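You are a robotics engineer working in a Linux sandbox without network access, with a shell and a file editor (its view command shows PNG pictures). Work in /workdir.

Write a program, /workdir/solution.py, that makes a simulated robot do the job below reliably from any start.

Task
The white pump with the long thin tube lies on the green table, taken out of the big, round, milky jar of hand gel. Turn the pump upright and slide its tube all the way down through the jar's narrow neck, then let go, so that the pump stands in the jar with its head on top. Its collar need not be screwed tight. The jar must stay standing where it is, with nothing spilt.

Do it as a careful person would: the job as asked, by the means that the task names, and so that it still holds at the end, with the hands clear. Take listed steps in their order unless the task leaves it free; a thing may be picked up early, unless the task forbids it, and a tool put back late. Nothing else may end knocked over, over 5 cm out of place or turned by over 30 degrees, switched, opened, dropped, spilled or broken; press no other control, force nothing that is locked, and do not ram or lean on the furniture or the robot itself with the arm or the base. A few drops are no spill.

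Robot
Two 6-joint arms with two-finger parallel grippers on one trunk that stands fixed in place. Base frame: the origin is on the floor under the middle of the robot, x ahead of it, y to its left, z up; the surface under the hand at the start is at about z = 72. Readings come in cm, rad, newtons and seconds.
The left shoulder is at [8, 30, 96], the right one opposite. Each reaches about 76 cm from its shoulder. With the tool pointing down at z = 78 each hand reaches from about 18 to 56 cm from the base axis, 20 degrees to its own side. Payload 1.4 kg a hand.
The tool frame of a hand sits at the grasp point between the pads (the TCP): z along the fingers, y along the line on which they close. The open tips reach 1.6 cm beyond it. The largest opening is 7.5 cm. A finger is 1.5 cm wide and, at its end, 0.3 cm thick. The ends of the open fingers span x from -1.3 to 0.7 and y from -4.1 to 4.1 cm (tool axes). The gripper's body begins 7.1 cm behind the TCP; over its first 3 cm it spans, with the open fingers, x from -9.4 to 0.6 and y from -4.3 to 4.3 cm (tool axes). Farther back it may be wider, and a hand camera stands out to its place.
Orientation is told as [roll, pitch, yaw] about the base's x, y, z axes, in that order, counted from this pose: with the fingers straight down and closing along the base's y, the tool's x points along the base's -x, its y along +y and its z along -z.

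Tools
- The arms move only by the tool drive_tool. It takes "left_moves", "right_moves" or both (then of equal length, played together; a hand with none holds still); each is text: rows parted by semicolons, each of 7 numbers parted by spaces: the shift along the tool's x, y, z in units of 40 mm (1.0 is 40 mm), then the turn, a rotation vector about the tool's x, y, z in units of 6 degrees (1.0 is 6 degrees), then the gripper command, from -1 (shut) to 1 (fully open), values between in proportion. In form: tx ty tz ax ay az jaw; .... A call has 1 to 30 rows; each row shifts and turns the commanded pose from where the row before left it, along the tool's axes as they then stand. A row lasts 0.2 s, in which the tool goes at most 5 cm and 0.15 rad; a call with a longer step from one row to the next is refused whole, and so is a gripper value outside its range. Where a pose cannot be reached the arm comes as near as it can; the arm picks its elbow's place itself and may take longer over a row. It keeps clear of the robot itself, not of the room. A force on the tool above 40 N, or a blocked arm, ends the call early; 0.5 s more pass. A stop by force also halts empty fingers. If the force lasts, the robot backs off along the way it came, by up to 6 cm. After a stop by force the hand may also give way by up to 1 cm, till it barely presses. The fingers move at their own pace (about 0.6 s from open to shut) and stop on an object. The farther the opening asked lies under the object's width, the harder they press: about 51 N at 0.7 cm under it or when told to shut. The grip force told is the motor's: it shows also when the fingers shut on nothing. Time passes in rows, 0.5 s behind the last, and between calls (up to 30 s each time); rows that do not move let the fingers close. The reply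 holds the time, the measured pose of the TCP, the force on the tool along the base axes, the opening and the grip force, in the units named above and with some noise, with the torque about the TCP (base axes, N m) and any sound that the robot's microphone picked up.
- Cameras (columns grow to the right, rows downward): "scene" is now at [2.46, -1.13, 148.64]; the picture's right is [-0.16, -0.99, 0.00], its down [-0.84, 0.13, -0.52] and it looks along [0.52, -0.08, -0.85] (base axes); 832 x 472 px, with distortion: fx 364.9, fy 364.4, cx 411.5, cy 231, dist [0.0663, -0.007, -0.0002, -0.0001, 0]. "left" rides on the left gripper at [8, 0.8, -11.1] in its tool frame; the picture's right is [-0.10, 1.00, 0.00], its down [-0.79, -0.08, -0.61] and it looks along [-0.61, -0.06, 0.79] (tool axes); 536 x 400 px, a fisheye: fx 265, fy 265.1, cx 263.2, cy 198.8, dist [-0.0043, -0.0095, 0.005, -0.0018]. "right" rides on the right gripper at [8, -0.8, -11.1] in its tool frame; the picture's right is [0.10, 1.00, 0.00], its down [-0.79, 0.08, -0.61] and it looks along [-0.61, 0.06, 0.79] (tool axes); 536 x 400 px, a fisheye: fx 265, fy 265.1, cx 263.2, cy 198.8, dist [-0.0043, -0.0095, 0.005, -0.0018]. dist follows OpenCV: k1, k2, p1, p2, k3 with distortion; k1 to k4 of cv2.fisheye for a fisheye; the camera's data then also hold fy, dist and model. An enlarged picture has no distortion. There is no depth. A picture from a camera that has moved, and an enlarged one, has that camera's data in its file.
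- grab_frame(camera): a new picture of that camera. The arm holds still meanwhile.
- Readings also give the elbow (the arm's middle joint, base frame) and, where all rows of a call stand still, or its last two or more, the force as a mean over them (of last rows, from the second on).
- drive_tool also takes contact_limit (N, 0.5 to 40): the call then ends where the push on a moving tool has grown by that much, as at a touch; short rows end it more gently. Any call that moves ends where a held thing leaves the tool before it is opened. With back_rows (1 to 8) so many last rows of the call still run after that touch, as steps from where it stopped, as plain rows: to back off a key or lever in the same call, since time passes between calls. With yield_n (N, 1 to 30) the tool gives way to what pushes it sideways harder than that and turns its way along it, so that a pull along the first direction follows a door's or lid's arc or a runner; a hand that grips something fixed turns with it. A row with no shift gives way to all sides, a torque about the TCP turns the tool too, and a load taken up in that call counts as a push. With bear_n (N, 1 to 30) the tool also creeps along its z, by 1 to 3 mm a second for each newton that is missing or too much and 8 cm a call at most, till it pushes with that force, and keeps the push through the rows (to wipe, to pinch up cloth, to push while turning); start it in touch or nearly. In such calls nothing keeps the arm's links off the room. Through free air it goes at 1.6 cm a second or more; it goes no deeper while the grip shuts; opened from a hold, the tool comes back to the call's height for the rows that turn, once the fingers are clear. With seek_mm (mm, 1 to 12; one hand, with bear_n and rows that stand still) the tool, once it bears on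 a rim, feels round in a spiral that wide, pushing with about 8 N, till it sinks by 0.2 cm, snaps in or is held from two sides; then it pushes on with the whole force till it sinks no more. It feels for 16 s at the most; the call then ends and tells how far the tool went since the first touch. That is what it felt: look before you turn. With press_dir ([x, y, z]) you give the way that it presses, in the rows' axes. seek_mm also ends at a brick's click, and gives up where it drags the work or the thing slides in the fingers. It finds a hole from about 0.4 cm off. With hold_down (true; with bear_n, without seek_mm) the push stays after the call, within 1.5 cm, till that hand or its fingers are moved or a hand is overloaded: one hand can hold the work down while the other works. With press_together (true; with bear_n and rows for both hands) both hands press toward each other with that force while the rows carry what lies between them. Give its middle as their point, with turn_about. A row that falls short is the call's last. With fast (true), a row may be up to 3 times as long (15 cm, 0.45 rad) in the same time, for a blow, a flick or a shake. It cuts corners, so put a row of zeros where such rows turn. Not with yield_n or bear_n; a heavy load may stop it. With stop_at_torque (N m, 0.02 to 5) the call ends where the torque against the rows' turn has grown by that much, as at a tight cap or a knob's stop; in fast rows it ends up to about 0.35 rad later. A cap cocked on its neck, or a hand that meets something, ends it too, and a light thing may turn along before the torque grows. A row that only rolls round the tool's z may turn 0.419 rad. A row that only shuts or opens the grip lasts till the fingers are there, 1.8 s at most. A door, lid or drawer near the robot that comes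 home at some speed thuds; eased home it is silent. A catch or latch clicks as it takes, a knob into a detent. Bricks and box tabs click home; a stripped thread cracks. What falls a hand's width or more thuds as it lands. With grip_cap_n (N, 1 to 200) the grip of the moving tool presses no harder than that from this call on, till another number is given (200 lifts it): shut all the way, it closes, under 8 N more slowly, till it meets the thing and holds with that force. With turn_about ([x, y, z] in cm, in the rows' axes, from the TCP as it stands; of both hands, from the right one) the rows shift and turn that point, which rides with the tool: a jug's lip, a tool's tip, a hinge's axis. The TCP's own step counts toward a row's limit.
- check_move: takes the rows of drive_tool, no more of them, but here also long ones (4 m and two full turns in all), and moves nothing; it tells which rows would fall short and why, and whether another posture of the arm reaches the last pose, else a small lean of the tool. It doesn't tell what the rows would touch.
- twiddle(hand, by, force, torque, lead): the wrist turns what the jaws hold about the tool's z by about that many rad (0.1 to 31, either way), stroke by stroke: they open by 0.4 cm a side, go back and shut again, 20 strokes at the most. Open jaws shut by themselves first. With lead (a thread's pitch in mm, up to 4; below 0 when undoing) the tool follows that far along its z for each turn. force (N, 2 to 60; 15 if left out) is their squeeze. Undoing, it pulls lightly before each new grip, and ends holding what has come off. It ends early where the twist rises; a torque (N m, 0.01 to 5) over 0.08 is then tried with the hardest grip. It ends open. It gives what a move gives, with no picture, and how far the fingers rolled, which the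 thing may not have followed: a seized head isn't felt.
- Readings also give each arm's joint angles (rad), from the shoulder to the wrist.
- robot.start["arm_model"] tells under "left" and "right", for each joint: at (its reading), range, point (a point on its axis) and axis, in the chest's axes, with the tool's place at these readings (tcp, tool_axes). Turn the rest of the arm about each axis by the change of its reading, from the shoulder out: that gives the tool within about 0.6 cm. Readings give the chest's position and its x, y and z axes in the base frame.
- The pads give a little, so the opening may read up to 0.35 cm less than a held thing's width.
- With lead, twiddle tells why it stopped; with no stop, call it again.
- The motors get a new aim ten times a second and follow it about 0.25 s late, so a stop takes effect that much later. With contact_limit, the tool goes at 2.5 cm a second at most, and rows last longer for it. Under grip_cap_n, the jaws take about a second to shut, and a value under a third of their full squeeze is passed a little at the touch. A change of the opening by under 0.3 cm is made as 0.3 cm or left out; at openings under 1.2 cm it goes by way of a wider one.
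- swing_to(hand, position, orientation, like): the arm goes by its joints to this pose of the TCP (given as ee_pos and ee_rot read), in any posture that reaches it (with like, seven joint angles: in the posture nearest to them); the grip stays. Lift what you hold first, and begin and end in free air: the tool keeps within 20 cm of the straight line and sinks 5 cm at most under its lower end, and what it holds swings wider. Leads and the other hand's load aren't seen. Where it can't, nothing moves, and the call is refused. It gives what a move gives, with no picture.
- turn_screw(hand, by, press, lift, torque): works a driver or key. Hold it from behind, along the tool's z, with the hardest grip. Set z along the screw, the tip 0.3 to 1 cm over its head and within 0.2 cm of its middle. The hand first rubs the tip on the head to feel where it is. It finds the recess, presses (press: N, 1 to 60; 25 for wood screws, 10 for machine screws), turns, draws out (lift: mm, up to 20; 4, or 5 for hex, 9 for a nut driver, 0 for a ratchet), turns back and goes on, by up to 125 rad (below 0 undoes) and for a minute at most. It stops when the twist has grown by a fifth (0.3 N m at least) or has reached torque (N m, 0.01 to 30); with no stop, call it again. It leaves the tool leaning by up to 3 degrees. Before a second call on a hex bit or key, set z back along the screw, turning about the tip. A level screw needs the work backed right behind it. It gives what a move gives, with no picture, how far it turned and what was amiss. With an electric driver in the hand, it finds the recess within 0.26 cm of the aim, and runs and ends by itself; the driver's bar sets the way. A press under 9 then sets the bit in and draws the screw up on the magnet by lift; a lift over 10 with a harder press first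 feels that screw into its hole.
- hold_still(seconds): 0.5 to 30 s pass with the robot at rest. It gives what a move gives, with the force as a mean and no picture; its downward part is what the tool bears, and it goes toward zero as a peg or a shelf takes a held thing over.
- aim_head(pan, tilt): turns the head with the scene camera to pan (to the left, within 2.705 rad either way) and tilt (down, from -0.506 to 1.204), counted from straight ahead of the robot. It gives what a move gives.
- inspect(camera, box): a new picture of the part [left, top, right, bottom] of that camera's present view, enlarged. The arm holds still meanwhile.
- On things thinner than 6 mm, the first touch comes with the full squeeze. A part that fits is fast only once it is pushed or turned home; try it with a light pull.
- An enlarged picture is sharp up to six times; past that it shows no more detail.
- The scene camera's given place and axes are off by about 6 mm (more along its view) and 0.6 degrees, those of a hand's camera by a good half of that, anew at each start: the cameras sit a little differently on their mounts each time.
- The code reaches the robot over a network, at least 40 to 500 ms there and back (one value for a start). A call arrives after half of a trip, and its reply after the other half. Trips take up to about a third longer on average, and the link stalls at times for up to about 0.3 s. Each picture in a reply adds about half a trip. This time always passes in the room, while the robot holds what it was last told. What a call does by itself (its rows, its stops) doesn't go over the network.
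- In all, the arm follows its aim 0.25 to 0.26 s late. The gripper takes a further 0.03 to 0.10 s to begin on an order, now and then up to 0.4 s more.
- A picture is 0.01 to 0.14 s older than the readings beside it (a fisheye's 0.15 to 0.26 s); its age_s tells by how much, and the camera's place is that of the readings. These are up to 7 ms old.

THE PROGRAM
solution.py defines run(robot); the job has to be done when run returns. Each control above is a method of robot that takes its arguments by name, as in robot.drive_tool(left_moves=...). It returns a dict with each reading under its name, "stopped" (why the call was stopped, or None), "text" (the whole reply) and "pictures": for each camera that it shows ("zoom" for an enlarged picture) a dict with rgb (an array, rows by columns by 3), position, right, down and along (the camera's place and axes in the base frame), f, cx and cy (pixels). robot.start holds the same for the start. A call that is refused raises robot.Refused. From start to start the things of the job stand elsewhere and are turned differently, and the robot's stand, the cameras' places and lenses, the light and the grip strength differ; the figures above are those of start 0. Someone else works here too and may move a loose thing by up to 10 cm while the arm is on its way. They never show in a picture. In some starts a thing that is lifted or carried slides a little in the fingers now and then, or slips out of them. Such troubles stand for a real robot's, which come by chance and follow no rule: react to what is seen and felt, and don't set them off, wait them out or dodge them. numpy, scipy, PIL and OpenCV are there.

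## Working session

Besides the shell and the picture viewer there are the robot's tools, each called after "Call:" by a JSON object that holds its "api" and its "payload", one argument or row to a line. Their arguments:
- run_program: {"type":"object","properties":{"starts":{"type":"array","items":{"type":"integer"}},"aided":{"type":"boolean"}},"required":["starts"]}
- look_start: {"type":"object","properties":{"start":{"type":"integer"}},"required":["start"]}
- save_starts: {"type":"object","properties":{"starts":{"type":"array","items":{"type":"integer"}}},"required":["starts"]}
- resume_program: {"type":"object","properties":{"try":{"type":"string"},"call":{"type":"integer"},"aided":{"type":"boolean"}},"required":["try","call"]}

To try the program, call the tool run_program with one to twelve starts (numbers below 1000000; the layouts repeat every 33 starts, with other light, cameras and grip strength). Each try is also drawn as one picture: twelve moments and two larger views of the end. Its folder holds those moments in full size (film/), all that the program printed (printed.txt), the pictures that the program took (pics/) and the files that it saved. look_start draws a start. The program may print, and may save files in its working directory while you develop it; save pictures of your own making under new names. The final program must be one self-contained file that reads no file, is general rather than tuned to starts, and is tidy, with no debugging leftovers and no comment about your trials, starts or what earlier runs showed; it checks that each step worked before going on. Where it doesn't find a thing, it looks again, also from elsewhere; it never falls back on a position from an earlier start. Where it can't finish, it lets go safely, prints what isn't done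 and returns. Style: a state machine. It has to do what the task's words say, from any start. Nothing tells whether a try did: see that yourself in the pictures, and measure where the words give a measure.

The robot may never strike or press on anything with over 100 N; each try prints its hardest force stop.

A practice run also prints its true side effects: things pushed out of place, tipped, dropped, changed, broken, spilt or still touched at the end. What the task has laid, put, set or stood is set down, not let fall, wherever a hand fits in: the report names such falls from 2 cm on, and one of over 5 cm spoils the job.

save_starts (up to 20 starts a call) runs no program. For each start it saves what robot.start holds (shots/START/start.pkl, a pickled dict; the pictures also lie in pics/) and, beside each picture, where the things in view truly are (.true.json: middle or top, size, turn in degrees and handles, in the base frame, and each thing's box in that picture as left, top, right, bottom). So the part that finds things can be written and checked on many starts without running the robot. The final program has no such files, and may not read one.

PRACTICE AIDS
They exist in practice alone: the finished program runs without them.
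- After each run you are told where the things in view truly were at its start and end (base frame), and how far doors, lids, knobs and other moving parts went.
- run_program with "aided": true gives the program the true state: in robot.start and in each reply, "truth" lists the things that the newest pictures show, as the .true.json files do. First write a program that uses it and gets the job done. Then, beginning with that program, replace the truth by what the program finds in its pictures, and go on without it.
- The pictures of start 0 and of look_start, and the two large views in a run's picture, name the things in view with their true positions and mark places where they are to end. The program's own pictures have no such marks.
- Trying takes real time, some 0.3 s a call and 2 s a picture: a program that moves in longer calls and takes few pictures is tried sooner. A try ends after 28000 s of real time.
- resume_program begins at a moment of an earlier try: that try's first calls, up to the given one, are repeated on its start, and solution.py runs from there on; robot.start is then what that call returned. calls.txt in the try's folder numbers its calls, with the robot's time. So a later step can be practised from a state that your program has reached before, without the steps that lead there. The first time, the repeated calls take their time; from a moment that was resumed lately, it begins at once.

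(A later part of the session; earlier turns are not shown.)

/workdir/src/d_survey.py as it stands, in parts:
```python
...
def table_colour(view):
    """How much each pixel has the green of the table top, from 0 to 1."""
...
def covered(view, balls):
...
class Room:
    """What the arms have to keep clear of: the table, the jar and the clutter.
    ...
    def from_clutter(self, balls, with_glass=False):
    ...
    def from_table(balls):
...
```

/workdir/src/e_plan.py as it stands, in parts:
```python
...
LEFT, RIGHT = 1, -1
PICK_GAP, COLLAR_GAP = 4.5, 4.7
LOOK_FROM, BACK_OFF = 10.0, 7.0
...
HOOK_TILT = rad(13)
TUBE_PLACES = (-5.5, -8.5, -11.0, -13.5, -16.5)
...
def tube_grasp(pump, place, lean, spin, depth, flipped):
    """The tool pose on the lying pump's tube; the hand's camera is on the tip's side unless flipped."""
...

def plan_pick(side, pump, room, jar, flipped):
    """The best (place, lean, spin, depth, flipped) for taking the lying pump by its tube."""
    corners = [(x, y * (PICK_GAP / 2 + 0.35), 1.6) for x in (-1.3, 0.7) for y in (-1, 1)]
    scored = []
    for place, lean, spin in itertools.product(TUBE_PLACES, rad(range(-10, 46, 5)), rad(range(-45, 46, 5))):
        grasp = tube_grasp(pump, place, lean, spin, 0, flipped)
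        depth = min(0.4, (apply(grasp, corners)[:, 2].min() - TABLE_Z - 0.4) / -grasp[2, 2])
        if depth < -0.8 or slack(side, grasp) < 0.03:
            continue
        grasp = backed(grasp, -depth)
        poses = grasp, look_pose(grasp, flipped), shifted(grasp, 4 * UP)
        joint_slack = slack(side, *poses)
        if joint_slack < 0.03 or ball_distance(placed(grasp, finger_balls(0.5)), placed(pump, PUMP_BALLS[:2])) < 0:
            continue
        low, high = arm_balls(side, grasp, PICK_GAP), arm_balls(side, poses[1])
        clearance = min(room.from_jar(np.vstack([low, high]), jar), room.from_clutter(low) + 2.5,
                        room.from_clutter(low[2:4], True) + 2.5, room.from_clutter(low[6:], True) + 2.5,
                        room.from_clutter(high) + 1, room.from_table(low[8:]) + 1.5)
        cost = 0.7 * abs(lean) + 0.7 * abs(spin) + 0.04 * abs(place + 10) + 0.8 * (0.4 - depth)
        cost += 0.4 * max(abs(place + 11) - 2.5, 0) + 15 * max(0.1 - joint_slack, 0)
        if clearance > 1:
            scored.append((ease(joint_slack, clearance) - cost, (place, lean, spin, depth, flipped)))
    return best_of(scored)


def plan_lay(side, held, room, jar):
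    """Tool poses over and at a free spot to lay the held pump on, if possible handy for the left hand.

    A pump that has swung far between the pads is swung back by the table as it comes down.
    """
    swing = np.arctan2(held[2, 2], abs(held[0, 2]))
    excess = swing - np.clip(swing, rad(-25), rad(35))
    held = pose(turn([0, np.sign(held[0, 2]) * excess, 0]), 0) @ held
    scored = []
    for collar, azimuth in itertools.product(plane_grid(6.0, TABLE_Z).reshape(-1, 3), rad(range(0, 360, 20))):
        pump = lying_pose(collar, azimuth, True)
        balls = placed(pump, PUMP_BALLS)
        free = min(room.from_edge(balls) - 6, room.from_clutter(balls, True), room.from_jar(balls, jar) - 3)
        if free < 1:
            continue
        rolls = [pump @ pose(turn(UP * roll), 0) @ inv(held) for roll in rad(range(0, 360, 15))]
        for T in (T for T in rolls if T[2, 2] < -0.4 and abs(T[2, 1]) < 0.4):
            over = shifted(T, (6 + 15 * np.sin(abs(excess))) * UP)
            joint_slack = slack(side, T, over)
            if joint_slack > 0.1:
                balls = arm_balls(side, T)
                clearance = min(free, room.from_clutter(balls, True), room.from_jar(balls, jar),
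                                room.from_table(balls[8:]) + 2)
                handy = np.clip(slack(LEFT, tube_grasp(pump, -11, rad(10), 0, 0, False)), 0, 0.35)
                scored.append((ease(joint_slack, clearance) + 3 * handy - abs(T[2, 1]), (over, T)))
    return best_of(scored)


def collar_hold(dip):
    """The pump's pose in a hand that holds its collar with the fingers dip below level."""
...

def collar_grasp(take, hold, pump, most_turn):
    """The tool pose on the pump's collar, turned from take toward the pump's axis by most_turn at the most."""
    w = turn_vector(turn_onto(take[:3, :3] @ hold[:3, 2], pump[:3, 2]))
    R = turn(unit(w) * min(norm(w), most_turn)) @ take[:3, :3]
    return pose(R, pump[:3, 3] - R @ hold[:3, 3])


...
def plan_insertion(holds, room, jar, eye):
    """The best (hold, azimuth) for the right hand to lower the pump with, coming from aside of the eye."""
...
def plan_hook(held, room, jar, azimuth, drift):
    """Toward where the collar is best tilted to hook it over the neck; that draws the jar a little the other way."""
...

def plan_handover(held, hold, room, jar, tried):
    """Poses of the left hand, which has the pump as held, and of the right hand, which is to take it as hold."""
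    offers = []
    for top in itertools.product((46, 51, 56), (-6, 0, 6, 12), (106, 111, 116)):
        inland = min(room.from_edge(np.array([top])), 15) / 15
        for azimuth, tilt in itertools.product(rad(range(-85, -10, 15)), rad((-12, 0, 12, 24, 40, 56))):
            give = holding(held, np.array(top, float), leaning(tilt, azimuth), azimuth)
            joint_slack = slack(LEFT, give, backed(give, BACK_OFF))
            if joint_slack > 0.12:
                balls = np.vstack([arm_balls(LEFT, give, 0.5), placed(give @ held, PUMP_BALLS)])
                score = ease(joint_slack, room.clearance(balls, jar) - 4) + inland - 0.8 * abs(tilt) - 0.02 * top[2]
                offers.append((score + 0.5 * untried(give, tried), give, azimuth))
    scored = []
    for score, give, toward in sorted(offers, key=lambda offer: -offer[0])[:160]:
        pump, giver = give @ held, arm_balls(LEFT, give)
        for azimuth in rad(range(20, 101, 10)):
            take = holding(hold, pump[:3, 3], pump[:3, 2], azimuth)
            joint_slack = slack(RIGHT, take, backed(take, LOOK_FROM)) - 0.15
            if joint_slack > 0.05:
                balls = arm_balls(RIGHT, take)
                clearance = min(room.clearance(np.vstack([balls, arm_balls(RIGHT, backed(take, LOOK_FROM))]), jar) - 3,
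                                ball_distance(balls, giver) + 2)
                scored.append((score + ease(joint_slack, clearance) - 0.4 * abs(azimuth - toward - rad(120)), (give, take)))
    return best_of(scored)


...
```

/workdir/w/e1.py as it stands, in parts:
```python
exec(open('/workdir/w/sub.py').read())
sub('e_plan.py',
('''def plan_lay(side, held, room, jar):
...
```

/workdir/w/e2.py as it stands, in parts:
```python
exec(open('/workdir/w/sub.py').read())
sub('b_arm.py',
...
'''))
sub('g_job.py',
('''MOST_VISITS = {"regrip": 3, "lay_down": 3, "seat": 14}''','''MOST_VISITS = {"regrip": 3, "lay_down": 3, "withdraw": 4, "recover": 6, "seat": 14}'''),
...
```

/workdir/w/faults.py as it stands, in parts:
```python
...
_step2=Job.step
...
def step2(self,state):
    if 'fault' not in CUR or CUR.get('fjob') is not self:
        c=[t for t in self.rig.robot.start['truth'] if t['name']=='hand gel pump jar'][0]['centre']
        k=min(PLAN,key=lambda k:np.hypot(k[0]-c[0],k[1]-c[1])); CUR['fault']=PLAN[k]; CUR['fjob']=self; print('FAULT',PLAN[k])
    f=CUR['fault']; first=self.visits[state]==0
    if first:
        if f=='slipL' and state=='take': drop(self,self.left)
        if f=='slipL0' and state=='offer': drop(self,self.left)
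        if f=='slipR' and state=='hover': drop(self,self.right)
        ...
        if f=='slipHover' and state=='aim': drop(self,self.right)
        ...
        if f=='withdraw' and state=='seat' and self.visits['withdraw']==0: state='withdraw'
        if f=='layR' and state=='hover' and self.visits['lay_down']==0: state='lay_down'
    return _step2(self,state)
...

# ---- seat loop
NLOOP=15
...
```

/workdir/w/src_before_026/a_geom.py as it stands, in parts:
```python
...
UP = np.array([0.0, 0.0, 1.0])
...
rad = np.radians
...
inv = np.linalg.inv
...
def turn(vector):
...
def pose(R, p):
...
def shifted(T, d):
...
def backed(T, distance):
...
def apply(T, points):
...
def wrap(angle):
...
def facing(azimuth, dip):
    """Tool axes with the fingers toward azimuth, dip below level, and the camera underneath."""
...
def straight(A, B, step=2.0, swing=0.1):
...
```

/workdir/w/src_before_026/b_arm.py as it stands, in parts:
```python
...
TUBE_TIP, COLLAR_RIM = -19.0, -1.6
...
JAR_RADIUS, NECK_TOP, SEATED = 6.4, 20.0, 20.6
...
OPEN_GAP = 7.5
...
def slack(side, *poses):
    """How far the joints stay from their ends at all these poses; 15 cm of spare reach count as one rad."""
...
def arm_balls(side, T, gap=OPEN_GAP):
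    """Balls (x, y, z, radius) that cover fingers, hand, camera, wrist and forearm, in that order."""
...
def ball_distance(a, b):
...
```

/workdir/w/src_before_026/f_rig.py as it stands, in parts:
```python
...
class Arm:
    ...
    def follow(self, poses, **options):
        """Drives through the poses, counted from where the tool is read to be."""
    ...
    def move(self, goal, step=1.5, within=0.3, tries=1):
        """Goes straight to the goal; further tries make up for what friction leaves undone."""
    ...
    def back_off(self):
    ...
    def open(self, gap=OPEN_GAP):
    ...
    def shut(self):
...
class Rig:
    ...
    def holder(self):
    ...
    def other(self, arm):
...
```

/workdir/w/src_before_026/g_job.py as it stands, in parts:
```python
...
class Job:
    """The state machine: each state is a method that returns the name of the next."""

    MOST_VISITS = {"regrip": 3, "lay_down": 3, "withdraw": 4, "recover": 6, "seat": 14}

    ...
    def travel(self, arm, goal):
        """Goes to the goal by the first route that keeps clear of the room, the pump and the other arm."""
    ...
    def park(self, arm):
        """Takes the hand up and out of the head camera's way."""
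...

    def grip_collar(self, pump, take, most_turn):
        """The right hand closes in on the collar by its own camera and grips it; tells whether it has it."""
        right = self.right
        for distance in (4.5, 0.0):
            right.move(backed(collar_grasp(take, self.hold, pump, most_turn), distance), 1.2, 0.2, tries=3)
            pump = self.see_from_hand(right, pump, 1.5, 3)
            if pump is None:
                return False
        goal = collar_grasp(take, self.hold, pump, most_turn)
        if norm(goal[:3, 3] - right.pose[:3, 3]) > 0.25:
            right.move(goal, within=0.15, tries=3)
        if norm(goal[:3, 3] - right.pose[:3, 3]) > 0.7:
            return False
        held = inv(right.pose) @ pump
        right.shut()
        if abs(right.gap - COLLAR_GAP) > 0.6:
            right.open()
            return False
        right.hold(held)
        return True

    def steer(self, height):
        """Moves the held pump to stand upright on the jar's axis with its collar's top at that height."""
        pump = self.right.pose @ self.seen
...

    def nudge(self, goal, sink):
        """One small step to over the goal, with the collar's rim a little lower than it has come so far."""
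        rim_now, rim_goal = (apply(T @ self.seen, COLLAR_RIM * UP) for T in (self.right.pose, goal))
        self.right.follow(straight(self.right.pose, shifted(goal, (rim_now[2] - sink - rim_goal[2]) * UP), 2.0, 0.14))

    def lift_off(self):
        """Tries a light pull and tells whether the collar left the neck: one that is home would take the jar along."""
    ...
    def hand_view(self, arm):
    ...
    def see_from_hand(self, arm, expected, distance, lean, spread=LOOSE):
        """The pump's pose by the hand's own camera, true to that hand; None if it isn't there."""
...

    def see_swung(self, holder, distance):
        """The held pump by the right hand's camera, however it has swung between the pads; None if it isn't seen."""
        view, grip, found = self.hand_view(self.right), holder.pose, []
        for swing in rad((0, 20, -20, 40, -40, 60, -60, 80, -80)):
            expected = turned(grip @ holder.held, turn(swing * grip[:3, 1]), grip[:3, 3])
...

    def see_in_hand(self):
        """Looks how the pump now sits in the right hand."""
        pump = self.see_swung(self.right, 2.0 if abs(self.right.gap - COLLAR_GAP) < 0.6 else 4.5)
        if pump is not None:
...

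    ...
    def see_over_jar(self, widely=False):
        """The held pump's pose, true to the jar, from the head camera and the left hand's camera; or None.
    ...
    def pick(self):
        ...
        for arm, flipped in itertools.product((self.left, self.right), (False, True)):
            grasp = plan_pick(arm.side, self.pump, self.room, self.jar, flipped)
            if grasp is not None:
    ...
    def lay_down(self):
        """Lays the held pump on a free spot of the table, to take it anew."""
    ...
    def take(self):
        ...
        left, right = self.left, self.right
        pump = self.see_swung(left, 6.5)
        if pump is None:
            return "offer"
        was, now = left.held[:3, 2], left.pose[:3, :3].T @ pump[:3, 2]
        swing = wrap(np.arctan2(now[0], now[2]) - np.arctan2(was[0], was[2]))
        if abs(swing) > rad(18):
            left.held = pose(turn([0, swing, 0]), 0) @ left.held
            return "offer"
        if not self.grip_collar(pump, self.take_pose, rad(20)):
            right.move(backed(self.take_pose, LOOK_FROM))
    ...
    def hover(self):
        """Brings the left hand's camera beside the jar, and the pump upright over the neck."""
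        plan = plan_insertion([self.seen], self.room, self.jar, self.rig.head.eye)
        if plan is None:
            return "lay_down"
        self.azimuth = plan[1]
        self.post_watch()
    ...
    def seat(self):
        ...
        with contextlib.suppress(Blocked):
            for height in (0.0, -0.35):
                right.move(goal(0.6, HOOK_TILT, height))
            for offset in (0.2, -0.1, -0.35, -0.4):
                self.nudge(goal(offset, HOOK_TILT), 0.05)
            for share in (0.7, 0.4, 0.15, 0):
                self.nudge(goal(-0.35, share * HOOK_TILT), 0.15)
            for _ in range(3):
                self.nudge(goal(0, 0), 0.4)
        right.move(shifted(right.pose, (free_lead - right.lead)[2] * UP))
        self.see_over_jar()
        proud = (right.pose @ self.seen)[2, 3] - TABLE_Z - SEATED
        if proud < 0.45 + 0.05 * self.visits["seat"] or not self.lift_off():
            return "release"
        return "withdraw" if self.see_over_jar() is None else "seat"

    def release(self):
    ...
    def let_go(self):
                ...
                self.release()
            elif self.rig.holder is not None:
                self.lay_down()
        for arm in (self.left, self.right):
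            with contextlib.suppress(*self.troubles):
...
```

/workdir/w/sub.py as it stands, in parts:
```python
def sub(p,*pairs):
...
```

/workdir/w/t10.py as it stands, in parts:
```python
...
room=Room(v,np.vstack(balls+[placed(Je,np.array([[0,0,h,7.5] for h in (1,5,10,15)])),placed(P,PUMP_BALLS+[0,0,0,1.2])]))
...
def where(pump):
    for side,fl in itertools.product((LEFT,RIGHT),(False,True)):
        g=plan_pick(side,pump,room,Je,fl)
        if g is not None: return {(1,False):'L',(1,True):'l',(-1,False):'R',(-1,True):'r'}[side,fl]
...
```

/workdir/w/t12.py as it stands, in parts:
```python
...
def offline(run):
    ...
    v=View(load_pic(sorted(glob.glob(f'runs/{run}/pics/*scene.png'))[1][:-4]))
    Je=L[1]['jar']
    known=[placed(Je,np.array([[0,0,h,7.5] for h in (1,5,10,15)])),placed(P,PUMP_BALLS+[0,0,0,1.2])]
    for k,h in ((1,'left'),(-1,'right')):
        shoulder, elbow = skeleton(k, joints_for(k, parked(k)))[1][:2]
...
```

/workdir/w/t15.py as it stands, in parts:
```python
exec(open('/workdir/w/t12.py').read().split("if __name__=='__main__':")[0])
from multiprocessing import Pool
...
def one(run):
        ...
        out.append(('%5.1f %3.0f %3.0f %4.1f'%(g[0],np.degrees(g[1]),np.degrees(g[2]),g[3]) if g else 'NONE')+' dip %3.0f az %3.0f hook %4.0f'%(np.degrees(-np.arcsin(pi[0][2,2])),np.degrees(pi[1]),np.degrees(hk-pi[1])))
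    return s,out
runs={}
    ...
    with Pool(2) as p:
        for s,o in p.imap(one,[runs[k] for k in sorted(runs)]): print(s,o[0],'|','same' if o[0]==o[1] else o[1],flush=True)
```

```bash
cd /workdir && python3 - <<'P'
s=open('w/t12.py').read()
s=s.replace("    Je=L[1]['jar']\n","    Je=L[1]['jar']\n    if P is None: P=max((e for e in L[:6] if e['who']=='see_lying_pump'),key=lambda e:e['m'])['T']\n")
open('w/t12.py','w').write(s)
s=open('w/t15.py').read()
s=s.replace("        hk=ns","        if ns is old: g0=g\n        elif g0: low=arm_balls(LEFT,tube_grasp(P,*g0),PICK_GAP); extra=np.array([room.from_clutter(low[k],True) for k in ([0,4],[1,5],[2,3,6,7],slice(8,14),slice(14,16),slice(16,99))])\n        hk=ns")
s=s.replace("return s,out","return s,out+[extra]").replace("'same' if o[0]==o[1] else o[1]","'same' if o[0][18:]==o[1][18:] else o[1][18:],o[2]")
open('w/t15.py','w').write(s)
P
export OMP_NUM_THREADS=1 OPENBLAS_NUM_THREADS=1; python3 w/t15.py; grep -E "STATE|!|lying|jar \[" runs/024_start3/dbg.txt | cut -c1-220 | head -40
```

```text
0 -11.0  15 -45  0.4 dip  30 az  63 hook    0 | same [ 1.67  1.6   2.08  3.63 11.63 11.59]
1 -11.0  20 -45  0.4 dip   0 az  41 hook    0 | same [ 1.54  1.64  1.66  3.28 11.92 11.65]
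2 -11.0  20 -30  0.4 dip   5 az  78 hook    0 | same [ 0.78  0.63  0.5   1.55 10.01  9.5 ]
3 -11.0   5 -45  0.4 dip  30 az  45 hook    0 | same [ 2.23  1.78  1.3   2.73 11.06 10.21]
4 -11.0   5 -45  0.4 dip   5 az  48 hook    0 |  dip   0 az  48 hook    0 [0.95 0.48 1.11 3.   9.95 9.82]
5 -13.5  25 -45  0.4 dip  30 az  36 hook    0 | same [ 5.09  5.5   4.77  6.06 15.77 15.08]
6 -11.0   5 -45  0.4 dip  30 az  78 hook    0 | same [ 2.96  2.48  1.24  2.54 11.5  10.12]
7 -11.0   5 -45  0.4 dip   5 az  45 hook    0 | same [-0.04 -0.46  1.01  3.    9.52  9.8 ]
8 -11.0  30 -45  0.4 dip  30 az  50 hook    0 | same [ 1.82  2.42  2.94  4.75 13.27 13.22]
9  -8.5  20 -35  0.4 dip  10 az  63 hook    0 | same [-1.   -0.98  0.36  1.7   8.47  9.33]
10 -11.0  10 -40  0.4 dip   5 az  47 hook    0 | same [ 1.47  1.2   1.32  2.57 10.97 10.14]
11 -11.0   5 -45  0.4 dip   5 az  37 hook    0 |  dip   0 az  37 hook    0 [ 4.03  3.49  2.66  3.97 13.1  11.52]
12 -11.0  15 -35  0.4 dip  30 az  44 hook    0 | same [ 3.25  2.88  1.85  3.04 11.96 10.63]
13 -11.0  10 -40  0.4 dip  30 az  59 hook    0 |  dip  30 az  49 hook    0 [ 2.38  1.93  0.77  2.45 10.81  9.45]
14 -11.0  20 -45  0.4 dip   0 az  58 hook    0 |  dip  20 az  38 hook    0 [ 2.72  2.86  2.55  4.33 12.97 12.38]
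15 -11.0  20 -45  0.4 dip   0 az  53 hook    0 | same [ 3.16  3.2   2.96  4.5  13.29 12.65]
16 -13.5   0 -20  0.4 dip  15 az  24 hook    0 | same [4.84 3.28 0.42 0.16 9.63 7.39]
17 -11.0   5 -45  0.4 dip  10 az  66 hook    0 |  dip   0 az  66 hook   45 [ 3.07  2.58  1.46  3.44 11.6  10.25]
18 -13.5  10  -5  0.4 dip  20 az  20 hook    0 | same [ 3.68  2.3  -1.52 -1.79  8.03  6.15]
19  -8.5  15 -45  0.4 dip  30 az  67 hook    0 | 7 hook    0 [-0.79 -1.8  -2.15 -2.9   2.74  3.26]
20 -11.0   5 -45  0.4 dip   0 az  36 hook    0 | same [ 3.62  3.01  2.13  3.42 12.6  10.95]
21 -11.0  10 -40  0.4 dip  30 az  66 hook    0 | same [ 3.11  2.6   1.73  2.97 12.   10.61]
22 -11.0  15 -35  0.4 dip  30 az  85 hook    0 | same [ 1.5   1.47  0.92  2.46 10.97  9.63]
23 -11.0  10 -40  0.4 dip  30 az  77 hook    0 | same [ 5.14  4.72  2.76  3.93 13.61 11.52]
24 -11.0   5 -45  0.4 dip  10 az  57 hook    0 | same [ 3.17  2.68  1.24 -1.01 11.4   5.64]
25 -11.0   5 -45  0.4 dip  10 az  82 hook    0 | same [ 2.93  2.48  1.83  3.21 11.76 10.76]
26 -11.0   5 -45  0.4 dip  30 az  31 hook    0 |  dip  30 az  26 hook    0 [ 3.96  3.5   2.64  3.95 13.1  11.5 ]
27 -11.0  10 -40  0.4 dip   5 az  46 hook    0 | same [1.03 0.61 1.07 2.69 9.84 9.46]
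28 -11.0   0 -25  0.4 dip   5 az  39 hook    0 | same [3.8  2.51 0.35 0.72 9.33 7.9 ]
29 -11.0  20 -45  0.4 dip  30 az  64 hook    0 | same [ 2.49  2.77  3.14  4.41 13.19 12.97]
30 -11.0  20 -45  0.4 dip   0 az  39 hook  -45 |  dip  -5 az  34 hook    0 [ 3.16  3.2   2.96  4.5  13.29 12.65]
31  -8.5  25 -45  0.4 dip  15 az  33 hook    0 | same [ 0.22  0.74  2.17  3.92 11.42 12.  ]
32 -11.0  10 -40  0.4 dip   0 az  50 hook    0 | same [ 3.15  2.72  1.3   3.02 11.65 10.11]
STATE survey t 0.0 call 0 gaps 7.49 7.49
  1 c8 see_lying_pump P m=0.79 d=[-0.24  0.01  0.37] 2.8deg 0.8s
  2 c8 see_lying_pump P m=0.59 d=[0.23 0.26 0.22] 5.3deg 0.3s
  jar [ 54.25 -18.51] true [ 55.6 -18.2  72. ] pump (array([67.52, 15.76, 74.72]), array([ 0.84,  0.52, -0.13])) dip 30 az 45
STATE pick t 10.4 call 8 gaps 7.49 7.49
STATE offer t 30.6 call 17 gaps 0.41 7.49
STATE take t 42.0 call 21 gaps 0.41 7.49
STATE hover t 59.1 call 36 gaps 4.46 4.56
STATE aim t 69.2 call 41 gaps 7.46 4.56
   ! 48 right 77.2 None ['heard: thud'] [55.55, -18.05, 113.53] gap 7.18
STATE lower t 79.1 call 49 gaps 7.46 0.0
STATE recover t 81.0 call 50 gaps 7.46 0.0
STATE survey t 87.6 call 54 gaps 7.46 7.46
  jar [ 55.02 -18.6 ] true [ 55.6 -18.2  72. ] pump None dip 30 az 40
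STATE check t 96.2 call 61 gaps 7.46 7.46
STATE survey t 110.7 call 71 gaps 7.46 7.46
  26 c77 see_lying_pump P m=0.50 d=[5.18 0.46 0.05] 4.9deg 0.3s
  27 c77 see_lying_pump P m=0.43 d=[3.98 0.28 0.08] 2.2deg 0.2s
  28 c78 see_lying_pump P m=0.62 d=[ 0.78 -0.04  0.22] 5.5deg 0.3s
  29 c78 see_lying_pump P m=0.74 d=[1.21 0.02 0.13] 3.7deg 0.3s
  jar [ 55.02 -18.6 ] true [ 55.6 -18.2  72. ] pump (array([ 48.08, -21.82,  74.48]), array([0.98, 0.18, 0.05])) dip 30 az 40
STATE pick t 120.9 call 78 gaps 7.46 7.46
   ! 86 right 139.0 None ["right hand out of reach, approached as far as the arm can: row 3 (row 3: the arm would meet the robot's body; short by 0.4 cm and 0.017 rad)"] [43.81, -21.02, 77.76] gap 4.63
   ! 87 right 139.9 None ["right hand out of reach, approached as far as the arm can: row 1 (row 1: the arm would meet the robot's body; short by 0.6 cm and 0.035 rad)"] [43.83, -21.02, 77.77] gap 4.63
   ! 89 right 144.0 stopped in row 3 (right hand): the arm was blocked; the commanded pose is now the measured one ['stopped in row 3 (right hand): the arm was blocked; the commanded pose is now the measured one'] [45.06
   ! 90 right 145.7 stopped in row 3 (right hand): the held thing left the tool; the commanded pose is now the measured one ['stopped in row 3 (right hand): the held thing left the tool; the commanded pose is now the mea
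STATE recover t 145.7 call 90 gaps 7.46 4.46
STATE survey t 149.0 call 92 gaps 7.46 7.46
  33 c98 see_lying_pump P m=0.39 d=[2.72 0.37 0.21] 5.0deg 0.3s
  34 c98 see_lying_pump P m=0.38 d=[3.27 0.4  0.06] 2.0deg 0.2s
  35 c99 see_lying_pump P m=0.72 d=[0.84 0.33 0.22] 5.3deg 0.3s
  36 c99 see_lying_pump P m=0.70 d=[1.03 0.3  0.04] 9.2deg 0.2s
  jar [ 55.01 -18.59] true [ 55.6 -18.2  72. ] pump (array([ 48.26, -21.44,  74.57]), array([ 0.99,  0.14, -0.08])) dip 30 az 40
STATE pick t 155.3 call 99 gaps 7.46 7.46
   ! 105 right 170.2 stopped in row 5 (right hand): the force on the tool passed its limit at 40 N (the readings are from after the stop); the commanded pose is now the measured one ['stopped in row 5 (right hand): the f
STATE recover t 170.2 call 105 gaps 7.46 4.46
STATE survey t 173.5 call 107 gaps 7.46 7.46
  40 c113 see_lying_pump P m=0.39 d=[2.74 0.35 0.17] 4.8deg 0.4s
  41 c113 see_lying_pump P m=0.38 d=[3.26 0.43 0.07] 1.9deg 0.2s
  42 c114 see_lying_pump P m=0.72 d=[0.84 0.33 0.22] 5.3deg 0.3s
```

```bash
cd /workdir && cat > w/t16.py <<'P'
exec(open('/workdir/w/t12.py').read().split("if __name__=='__main__':")[0])
ims=[]
for run in sys.argv[1:]:
    s,v,Je,P,known=offline(run); colour=table_colour(v); kn=covered(v,known)
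    free=cv2.erode(np.maximum(colour,kn),np.ones((3,3)))
    solidpx=cv2.dilate(cv2.morphologyEx((colour<0.5).astype(np.uint8),cv2.MORPH_OPEN,np.ones((7,7)))|kn,np.ones((9,9)))
    edges=(v.tensor[...,0]+v.tensor[...,2]>(4.5*v.grain)**2)&(solidpx==0)
    dens=cv2.blur(edges.astype(np.float32),(21,21))
    im=v.rgb.astype(np.uint8).copy(); im[dens>0.15,2]=255; im[edges]=(255,0,0)
    ims.append(im[110:460,200:832])
Image.fromarray(np.vstack([np.hstack(ims[i:i+2]) for i in range(0,len(ims),2)])).save('w/out.png')
P
python3 w/t16.py 023_start12 023_start16 024_start3 019_start19 020_start57 020_start47
```

```text
(no output)
```

View /workdir/w/out.png

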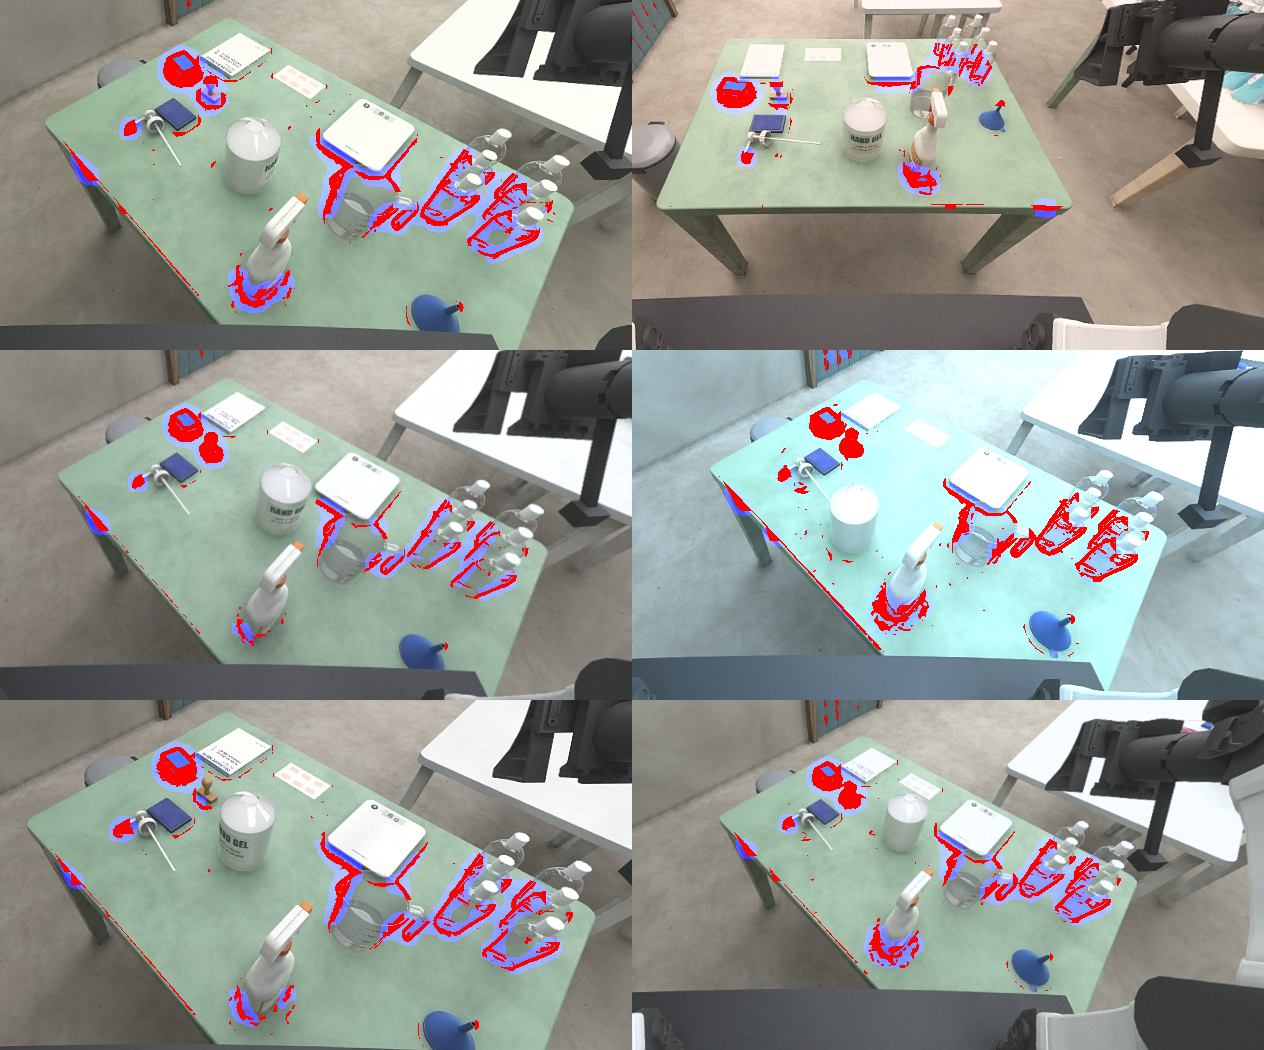

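```bash
cd /workdir && cp w/src_before_026/*.py src/ && python3 - <<'P'
exec(open('w/sub.py').read())
sub('e_plan.py',
('''def plan_pick(side, pump, room, jar, flipped):
    """The best (place, lean, spin, depth, flipped) for taking the lying pump by its tube."""
''','''def plan_pick(side, pump, room, jar, flipped, wary):
    """The best (place, lean, spin, depth, flipped) for taking the lying pump by its tube; wary of clear things or not."""
'''),
('''room.from_clutter(low) + 2.5,
                        room.from_clutter(high) + 1, room.from_table(low[8:]) + 1.5)''',
'''room.from_clutter(low, wary) + 2.5,
                        room.from_clutter(high, wary) + 1, room.from_table(low[8:]) + 1.5)'''),
('''    """Tool poses over and at a free spot to lay the held pump on, if possible handy for the left hand.
''','''    """Tool poses over and at a free spot to lay the held pump on, where the left hand can take it.
'''),
('''        if free < 1:
            continue
''','''        handy = min(slack(LEFT, tube_grasp(pump, -11, rad(10), 0, 0, False)), 0.35)
        if free < 1 or handy < 0.05:
            continue
'''),
('''                handy = np.clip(slack(LEFT, tube_grasp(pump, -11, rad(10), 0, 0, False)), 0, 0.35)
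                scored.append(''','''                if clearance > 0:
                    scored.append('''),
('''def collar_grasp(take, hold, pump, most_turn):
    """The tool pose on the pump's collar, turned from take toward the pump's axis by most_turn at the most."""
''','''def gripped_at(held):
    """Where along its axis the held pump is gripped."""
    return inv(held)[2, 3]


def tube_hold(taken):
    """The pump's pose in a hand that holds its tube from the side, away from the place taken by the other hand."""
    place = min((p for p in TUBE_PLACES if abs(p - taken) > 4.5), key=lambda p: abs(p + 12))
    return inv(backed(pose(facing(0, rad(15)), place * UP), -0.3))


def side_grasp(take, hold, pump, most_turn):
    """The tool pose that has the pump as hold, turned from take toward the pump's axis by most_turn at the most."""
'''),
('collar_grasp(','side_grasp('),
('''def plan_handover(held, hold, room, jar, tried):
    """Poses of the left hand, which has the pump as held, and of the right hand, which is to take it as hold."""
''','''def plan_handover(held, hold, room, jar, tried):
    """Poses for passing the pump between the left hand, which has it as held, and the right, which has it as hold."""
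'''))
sub('g_job.py',
('collar_grasp(','side_grasp('),
('''MOST_VISITS = {"regrip": 3, "lay_down": 3, "withdraw": 4, "recover": 6, "seat": 14}''',
 '''MOST_VISITS = {"regrip": 3, "lay_down": 3, "hand_back": 5, "withdraw": 6, "recover": 6, "seat": 12}'''),
('''    def grip_collar(self, pump, take, most_turn):
''','''    def grip_tube(self, arm, pump, grasp_on):
        """The hand closes in on the tube by its own camera and grips it, else backs off; tells whether it has it."""
        arm.jaw = 2 * PICK_GAP / OPEN_GAP - 1
        arm.move(backed(grasp_on(pump), 3.5), tries=2)
        pump = self.see_from_hand(arm, pump, 1.5, 0, (0.5, 0.5, 0.5, 0.01, 0.01, 0.03))
        if pump is not None:
            arm.move(grasp_on(pump), 0.8, 0.2, tries=3)
            arm.shut()
            if 0.1 < arm.gap < 1.0:
                arm.hold(inv(arm.pose) @ pump)
                return True
            arm.open(PICK_GAP)
        arm.back_off()
        return False

    def grip_collar(self, pump, take, most_turn):
'''),
('''    def nudge(self, goal, sink):
        """One small step to over the goal, with the collar's rim a little lower than it has come so far."""
        rim_now, rim_goal = (apply(T @ self.seen, COLLAR_RIM * UP) for T in (self.right.pose, goal))
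        self.right.follow(straight(self.right.pose, shifted(goal, (rim_now[2] - sink - rim_goal[2]) * UP), 2.0, 0.14))
''','''    def feel_along(self, steps):
        """Small steps to over each (goal, sink), with the collar's rim that much lower than it has come so far."""
        lowest = np.inf
        for goal, sink in steps:
            rim_now, rim_goal = (apply(T @ self.seen, COLLAR_RIM * UP)[2] for T in (self.right.pose, goal))
            lowest = min(lowest, rim_now)
            height = max(lowest, rim_now - 0.4) - sink
            self.right.follow(straight(self.right.pose, shifted(goal, (height - rim_goal) * UP), 2.0, 0.14))
'''),
('''    def see_swung(self, holder, distance):
        """The held pump by the right hand's camera, however it has swung between the pads; None if it isn't seen."""
        view, grip, found = self.hand_view(self.right), holder.pose, []
''','''    def see_swung(self, arm, holder, distance):
        """The held pump by that arm's camera, however it has swung between the holder's pads; None if it isn't seen."""
        view, grip, found = self.hand_view(arm), holder.pose, []
'''),
('''    def see_in_hand(self):
''','''    def see_offered(self, giver):
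        """The pump in the giver's hand by the other hand's camera; None if it isn't seen or has to be offered anew."""
        pump = self.see_swung(self.rig.other(giver), giver, 6.5)
        if pump is None:
            return None
        was, now = giver.held[:3, 2], giver.pose[:3, :3].T @ pump[:3, 2]
        swing = wrap(np.arctan2(now[0], now[2]) - np.arctan2(was[0], was[2]))
        if abs(swing) < rad(18):
            return pump
        giver.held = pose(turn([0, swing, 0]), 0) @ giver.held
        return None

    def see_in_hand(self):
'''),
('self.see_swung(self.right, 2.0','self.see_swung(self.right, self.right, 2.0'),
('''plan_pick(arm.side, self.pump, self.room, self.jar, flipped)''','''plan_pick(arm.side, self.pump, self.room, self.jar, flipped, wary=arm is self.right)'''),
('''        if pump is None:
            return "survey"
        arm.jaw = 2 * PICK_GAP / OPEN_GAP - 1
        arm.move(backed(tube_grasp(pump, *grasp), 3.5), tries=2)
        pump = self.see_from_hand(arm, pump, 1.5, 0, (0.5, 0.5, 0.5, 0.01, 0.01, 0.03))
        if pump is not None:
            arm.move(tube_grasp(pump, *grasp), 0.8, 0.2, tries=3)
            arm.shut()
            if 0.1 < arm.gap < 1.0:
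                arm.hold(inv(arm.pose) @ pump)
                self.pump = None
                arm.move(shifted(backed(arm.pose, 3), 4 * UP))
                return "offer" if arm is self.left else "lay_down"
            arm.open(PICK_GAP)
        arm.back_off()
        return "survey"
''','''        if pump is None or not self.grip_tube(arm, pump, lambda lying: tube_grasp(lying, *grasp)):
            return "survey"
        self.pump = None
        arm.move(shifted(backed(arm.pose, 3), 4 * UP))
        return "offer" if arm is self.left else "hand_back"

    def hand_back(self):
        """The left hand takes the pump by its tube from the right, whose grip is unfit for the jar."""
        left, right = self.left, self.right
        hold = tube_hold(gripped_at(right.held))
        plan = plan_handover(hold, right.held, self.room, self.jar, self.tried_offers)
        if plan is None:
            return "lay_down"
        take, give = plan
        self.tried_offers.append(take)
        self.park(left)
        self.travel(right, give)
        self.travel(left, backed(take, LOOK_FROM))
        pump = self.see_offered(right)
        if pump is None or not self.grip_tube(left, pump, lambda offered: side_grasp(take, hold, offered, np.pi)):
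            return "hand_back"
        right.open(min(right.gap + 4, OPEN_GAP))
        right.back_off()
        return "offer"
'''),
('''        pump = self.see_swung(left, 6.5)
        if pump is None:
            return "offer"
        was, now = left.held[:3, 2], left.pose[:3, :3].T @ pump[:3, 2]
        swing = wrap(np.arctan2(now[0], now[2]) - np.arctan2(was[0], was[2]))
        if abs(swing) > rad(18):
            left.held = pose(turn([0, swing, 0]), 0) @ left.held
            return "offer"
''','''        pump = self.see_offered(left)
        if pump is None:
            return "offer"
'''),
('''        plan = plan_insertion([self.seen], self.room, self.jar, self.rig.head.eye)
        if plan is None:
            return "lay_down"
''','''        by_collar = gripped_at(self.right.held) > COLLAR_RIM - 0.5
        plan = plan_insertion([self.seen], self.room, self.jar, self.rig.head.eye) if by_collar else None
        if plan is None:
            return "hand_back"
'''),
('''        right = self.right
        way = plan_hook(''','''        right, misses = self.right, self.visits["seat"] - 1
        way = plan_hook('''),
('''            for height in (0.0, -0.35):
                right.move(goal(0.6, HOOK_TILT, height))
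            for offset in (0.2, -0.1, -0.35, -0.4):
                self.nudge(goal(offset, HOOK_TILT), 0.05)
            for share in (0.7, 0.4, 0.15, 0):
                self.nudge(goal(-0.35, share * HOOK_TILT), 0.15)
            for _ in range(3):
                self.nudge(goal(0, 0), 0.4)
''','''            for height in (0.0, -0.35 - 0.25 * (misses % 3)):
                right.move(goal(0.6, HOOK_TILT, height))
            self.feel_along([(goal(offset, HOOK_TILT), 0.05) for offset in (0.2, -0.1, -0.35, -0.4)]
                            + [(goal(-0.35, share * HOOK_TILT), 0.15) for share in (0.7, 0.4, 0.15, 0)]
                            + [(goal(0, 0), 0.4)] * 3)
'''),
('''        if proud < 0.45 + 0.05 * self.visits["seat"] or not self.lift_off():
            return "release"
        return "withdraw" if self.see_over_jar() is None else "seat"
''','''        if proud < 0.5 + 0.05 * misses or not self.lift_off():
            return "release"
        return "withdraw" if misses % 3 == 2 or self.see_over_jar() is None else "seat"
'''),
('''            elif self.rig.holder is not None:
                self.lay_down()
''','''            if self.right.held is not None:
                self.hand_back()
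            if self.rig.holder is not None:
                self.lay_down()
'''))
P
python3 - <<'P'
s=open('/workdir/w/faults.py').read()
s=s.replace("if f=='layR' and state=='hover' and self.visits['lay_down']==0: state='lay_down'","""if f=='layR' and state=='hover' and self.visits['hand_back']==0: state='hand_back'
    if f.startswith('miss') and state=='seat' and self.visits['seat']<int(f[4:]):
        global NECK_TOP
        self.seen=inv(self.right.pose)@shifted(self.right.pose@self.seen,-0.0*UP); g=Job.feel_along; Job.feel_along=lambda s,st:None
        try: return _step2(self,state)
        finally: Job.feel_along=g""").replace("        global NECK_TOP\n","")
s=s.split("# ---- seat loop")[0]
open('/workdir/w/faults_loop_old.py','w').write(open('/workdir/w/faults.py').read())
open('/workdir/w/faults.py','w').write(s)
P
sed -i 's/plan_pick(side,pump,room,Je,fl)/plan_pick(side,pump,room,Je,fl,side==RIGHT)/' w/t10.py
cat > w/t17.py <<'P'
exec(open('/workdir/w/t12.py').read().split("if __name__=='__main__':")[0])
for run in sys.argv[1:]:
    s,v,Je,P,known=offline(run); room=Room(v,known); print(run,Je[:2,3])
    holds=[('collar%d'%d,collar_hold(rad(d))) for d in (-40,-15,15,30,60)]+[('tube %s'%(g,),inv(tube_grasp(P,g[0],rad(g[1]),rad(g[2]),0.2,g[3]))@P) for g in ((-11,0,0,False),(-8.5,40,30,False),(-16.5,20,-30,False),(-11,20,0,True))]
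    for n,h in holds:
        t=time.time(); hold=tube_hold(gripped_at(h)); p=plan_handover(hold,h,room,Je,[])
        q=plan_lay(RIGHT,h,room,Je)
        print('  ',n,'%.1f %.1f'%(gripped_at(h),gripped_at(hold)),None if p is None else ((p[0]@hold)[:3,3],(p[0]@hold)[:3,2],round(ball_distance(arm_balls(LEFT,p[0],PICK_GAP),arm_balls(RIGHT,p[1],0.5)),1)),'lay',None if q is None else q[1][:3,3],'%.1fs'%(time.time()-t))
    for n,h in (('hb',tube_hold(-0.6)),('nat',inv(tube_grasp(P,-11,rad(20),rad(-45),0.2,False))@P),('flip',inv(tube_grasp(P,-11,rad(20),0,0.2,True))@P)):
        q=plan_lay(LEFT,h,room,Je); print('   left lay',n,None if q is None else (q[1][:3,3],(q[1]@h)[:3,2]))
P
python3 w/t17.py 023_start12 023_start16 023_start6
```

```text
023_start12 [53.18 -9.54]
   collar-40 -0.8 -11.1 None lay [49.32  5.71 74.71] 1.8s
   collar-15 -0.7 -11.1 (array([ 51.,  12., 116.]), array([ 0., -0.,  1.]), np.float64(2.8)) lay None 2.2s
   collar15 -0.5 -11.1 (array([ 46.,   6., 106.]), array([ 0., -0.,  1.]), np.float64(2.6)) lay None 2.4s
   collar30 -0.5 -11.1 (array([ 46.,   6., 106.]), array([ 0.02, -0.21,  0.98]), np.float64(2.5)) lay None 2.1s
   collar60 -0.3 -11.1 (array([ 46.,   0., 106.]), array([ 0.04, -0.41,  0.91]), np.float64(2.4)) lay None 1.8s
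   tube (-11, 0, 0, False) -11.0 -16.6 (array([ 51.,  12., 116.]), array([ 0., -0.,  1.]), np.float64(1.0)) lay None 2.3s
   tube (-8.5, 40, 30, False) -8.4 -13.6 None lay [43.69  6.66 75.66] 1.8s
   tube (-16.5, 20, -30, False) -16.4 -11.1 (array([ 56.,  12., 106.]), array([ 0.37, -0.17,  0.91]), np.float64(1.1)) lay [34.79  0.39 77.03] 1.9s
   tube (-11, 20, 0, True) -11.1 -16.6 None lay [43.46  9.47 76.09] 1.7s
   left lay hb (array([41.64,  4.92, 75.99]), array([ 0.75,  0.63, -0.17]))
   left lay nat (array([47.72, 11.07, 76.06]), array([ 0.75,  0.63, -0.17]))
   left lay flip (array([49.46, 15.47, 76.09]), array([-0.49, -0.85, -0.17]))
023_start16 [61.01 -6.22]
   collar-40 -0.8 -11.1 (array([ 56.,  12., 106.]), array([ 0.58, -0.27,  0.77]), np.float64(-3.6)) lay [49.79 11.28 74.7 ] 1.8s
   collar-15 -0.7 -11.1 (array([ 56.,  12., 116.]), array([ 0., -0.,  1.]), np.float64(2.8)) lay None 2.0s
   collar15 -0.5 -11.1 (array([ 46.,  12., 106.]), array([ 0., -0.,  1.]), np.float64(2.6)) lay None 2.0s
   collar30 -0.5 -11.1 (array([ 51.,   6., 106.]), array([ 0.02, -0.21,  0.98]), np.float64(2.5)) lay None 1.7s
   collar60 -0.3 -11.1 None lay None 1.6s
   tube (-11, 0, 0, False) -11.0 -16.6 (array([ 56.,  12., 116.]), array([ 0., -0.,  1.]), np.float64(1.0)) lay None 2.1s
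   tube (-8.5, 40, 30, False) -8.4 -13.6 (array([ 56.,  12., 106.]), array([ 0.58, -0.27,  0.77]), np.float64(-3.9)) lay [48.62  3.85 75.66] 1.7s
   tube (-16.5, 20, -30, False) -16.4 -11.1 (array([ 56.,  12., 106.]), array([ 0.49, -0.41,  0.77]), np.float64(1.6)) lay [47.25 -3.98 77.03] 1.7s
   tube (-11, 20, 0, True) -11.1 -16.6 None lay None 1.6s
   left lay hb (array([51.95, 22.78, 75.99]), array([-0.17, -0.97, -0.17]))
   left lay nat (array([51.91, 22.63, 76.07]), array([-0.17, -0.97, -0.17]))
   left lay flip (array([51.93, 22.76, 76.09]), array([-0.17, -0.97, -0.17]))
023_start6 [43.38 -1.36]
   collar-40 -0.8 -11.1 (array([ 56.,  12., 111.]), array([ 0.58, -0.27,  0.77]), np.float64(-3.6)) lay None 1.7s
   collar-15 -0.7 -11.1 (array([ 51.,  12., 116.]), array([ 0., -0.,  1.]), np.float64(2.8)) lay None 2.0s
   collar15 -0.5 -11.1 (array([ 51.,  12., 111.]), array([ 0.14, -0.38,  0.91]), np.float64(2.6)) lay None 2.0s
   collar30 -0.5 -11.1 (array([ 46.,  12., 106.]), array([ 0.02, -0.21,  0.98]), np.float64(2.5)) lay None 1.7s
   collar60 -0.3 -11.1 (array([ 46.,   6., 106.]), array([ 0.22, -0.6 ,  0.77]), np.float64(2.4)) lay None 1.6s
   tube (-11, 0, 0, False) -11.0 -16.6 (array([ 56.,  12., 111.]), array([ 0., -0.,  1.]), np.float64(1.0)) lay None 2.1s
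   tube (-8.5, 40, 30, False) -8.4 -13.6 (array([ 56.,  12., 111.]), array([ 0.58, -0.27,  0.77]), np.float64(-3.9)) lay None 1.7s
   tube (-16.5, 20, -30, False) -16.4 -11.1 (array([ 56.,  12., 111.]), array([ 0.58, -0.27,  0.77]), np.float64(1.1)) lay None 1.7s
   tube (-11, 20, 0, True) -11.1 -16.6 None lay None 1.6s
   left lay hb (array([47.64, 16.92, 75.99]), array([ 0.75,  0.63, -0.17]))
   left lay nat (array([51.86, 14.29, 76.06]), array([ 0.93,  0.34, -0.17]))
   left lay flip None
```

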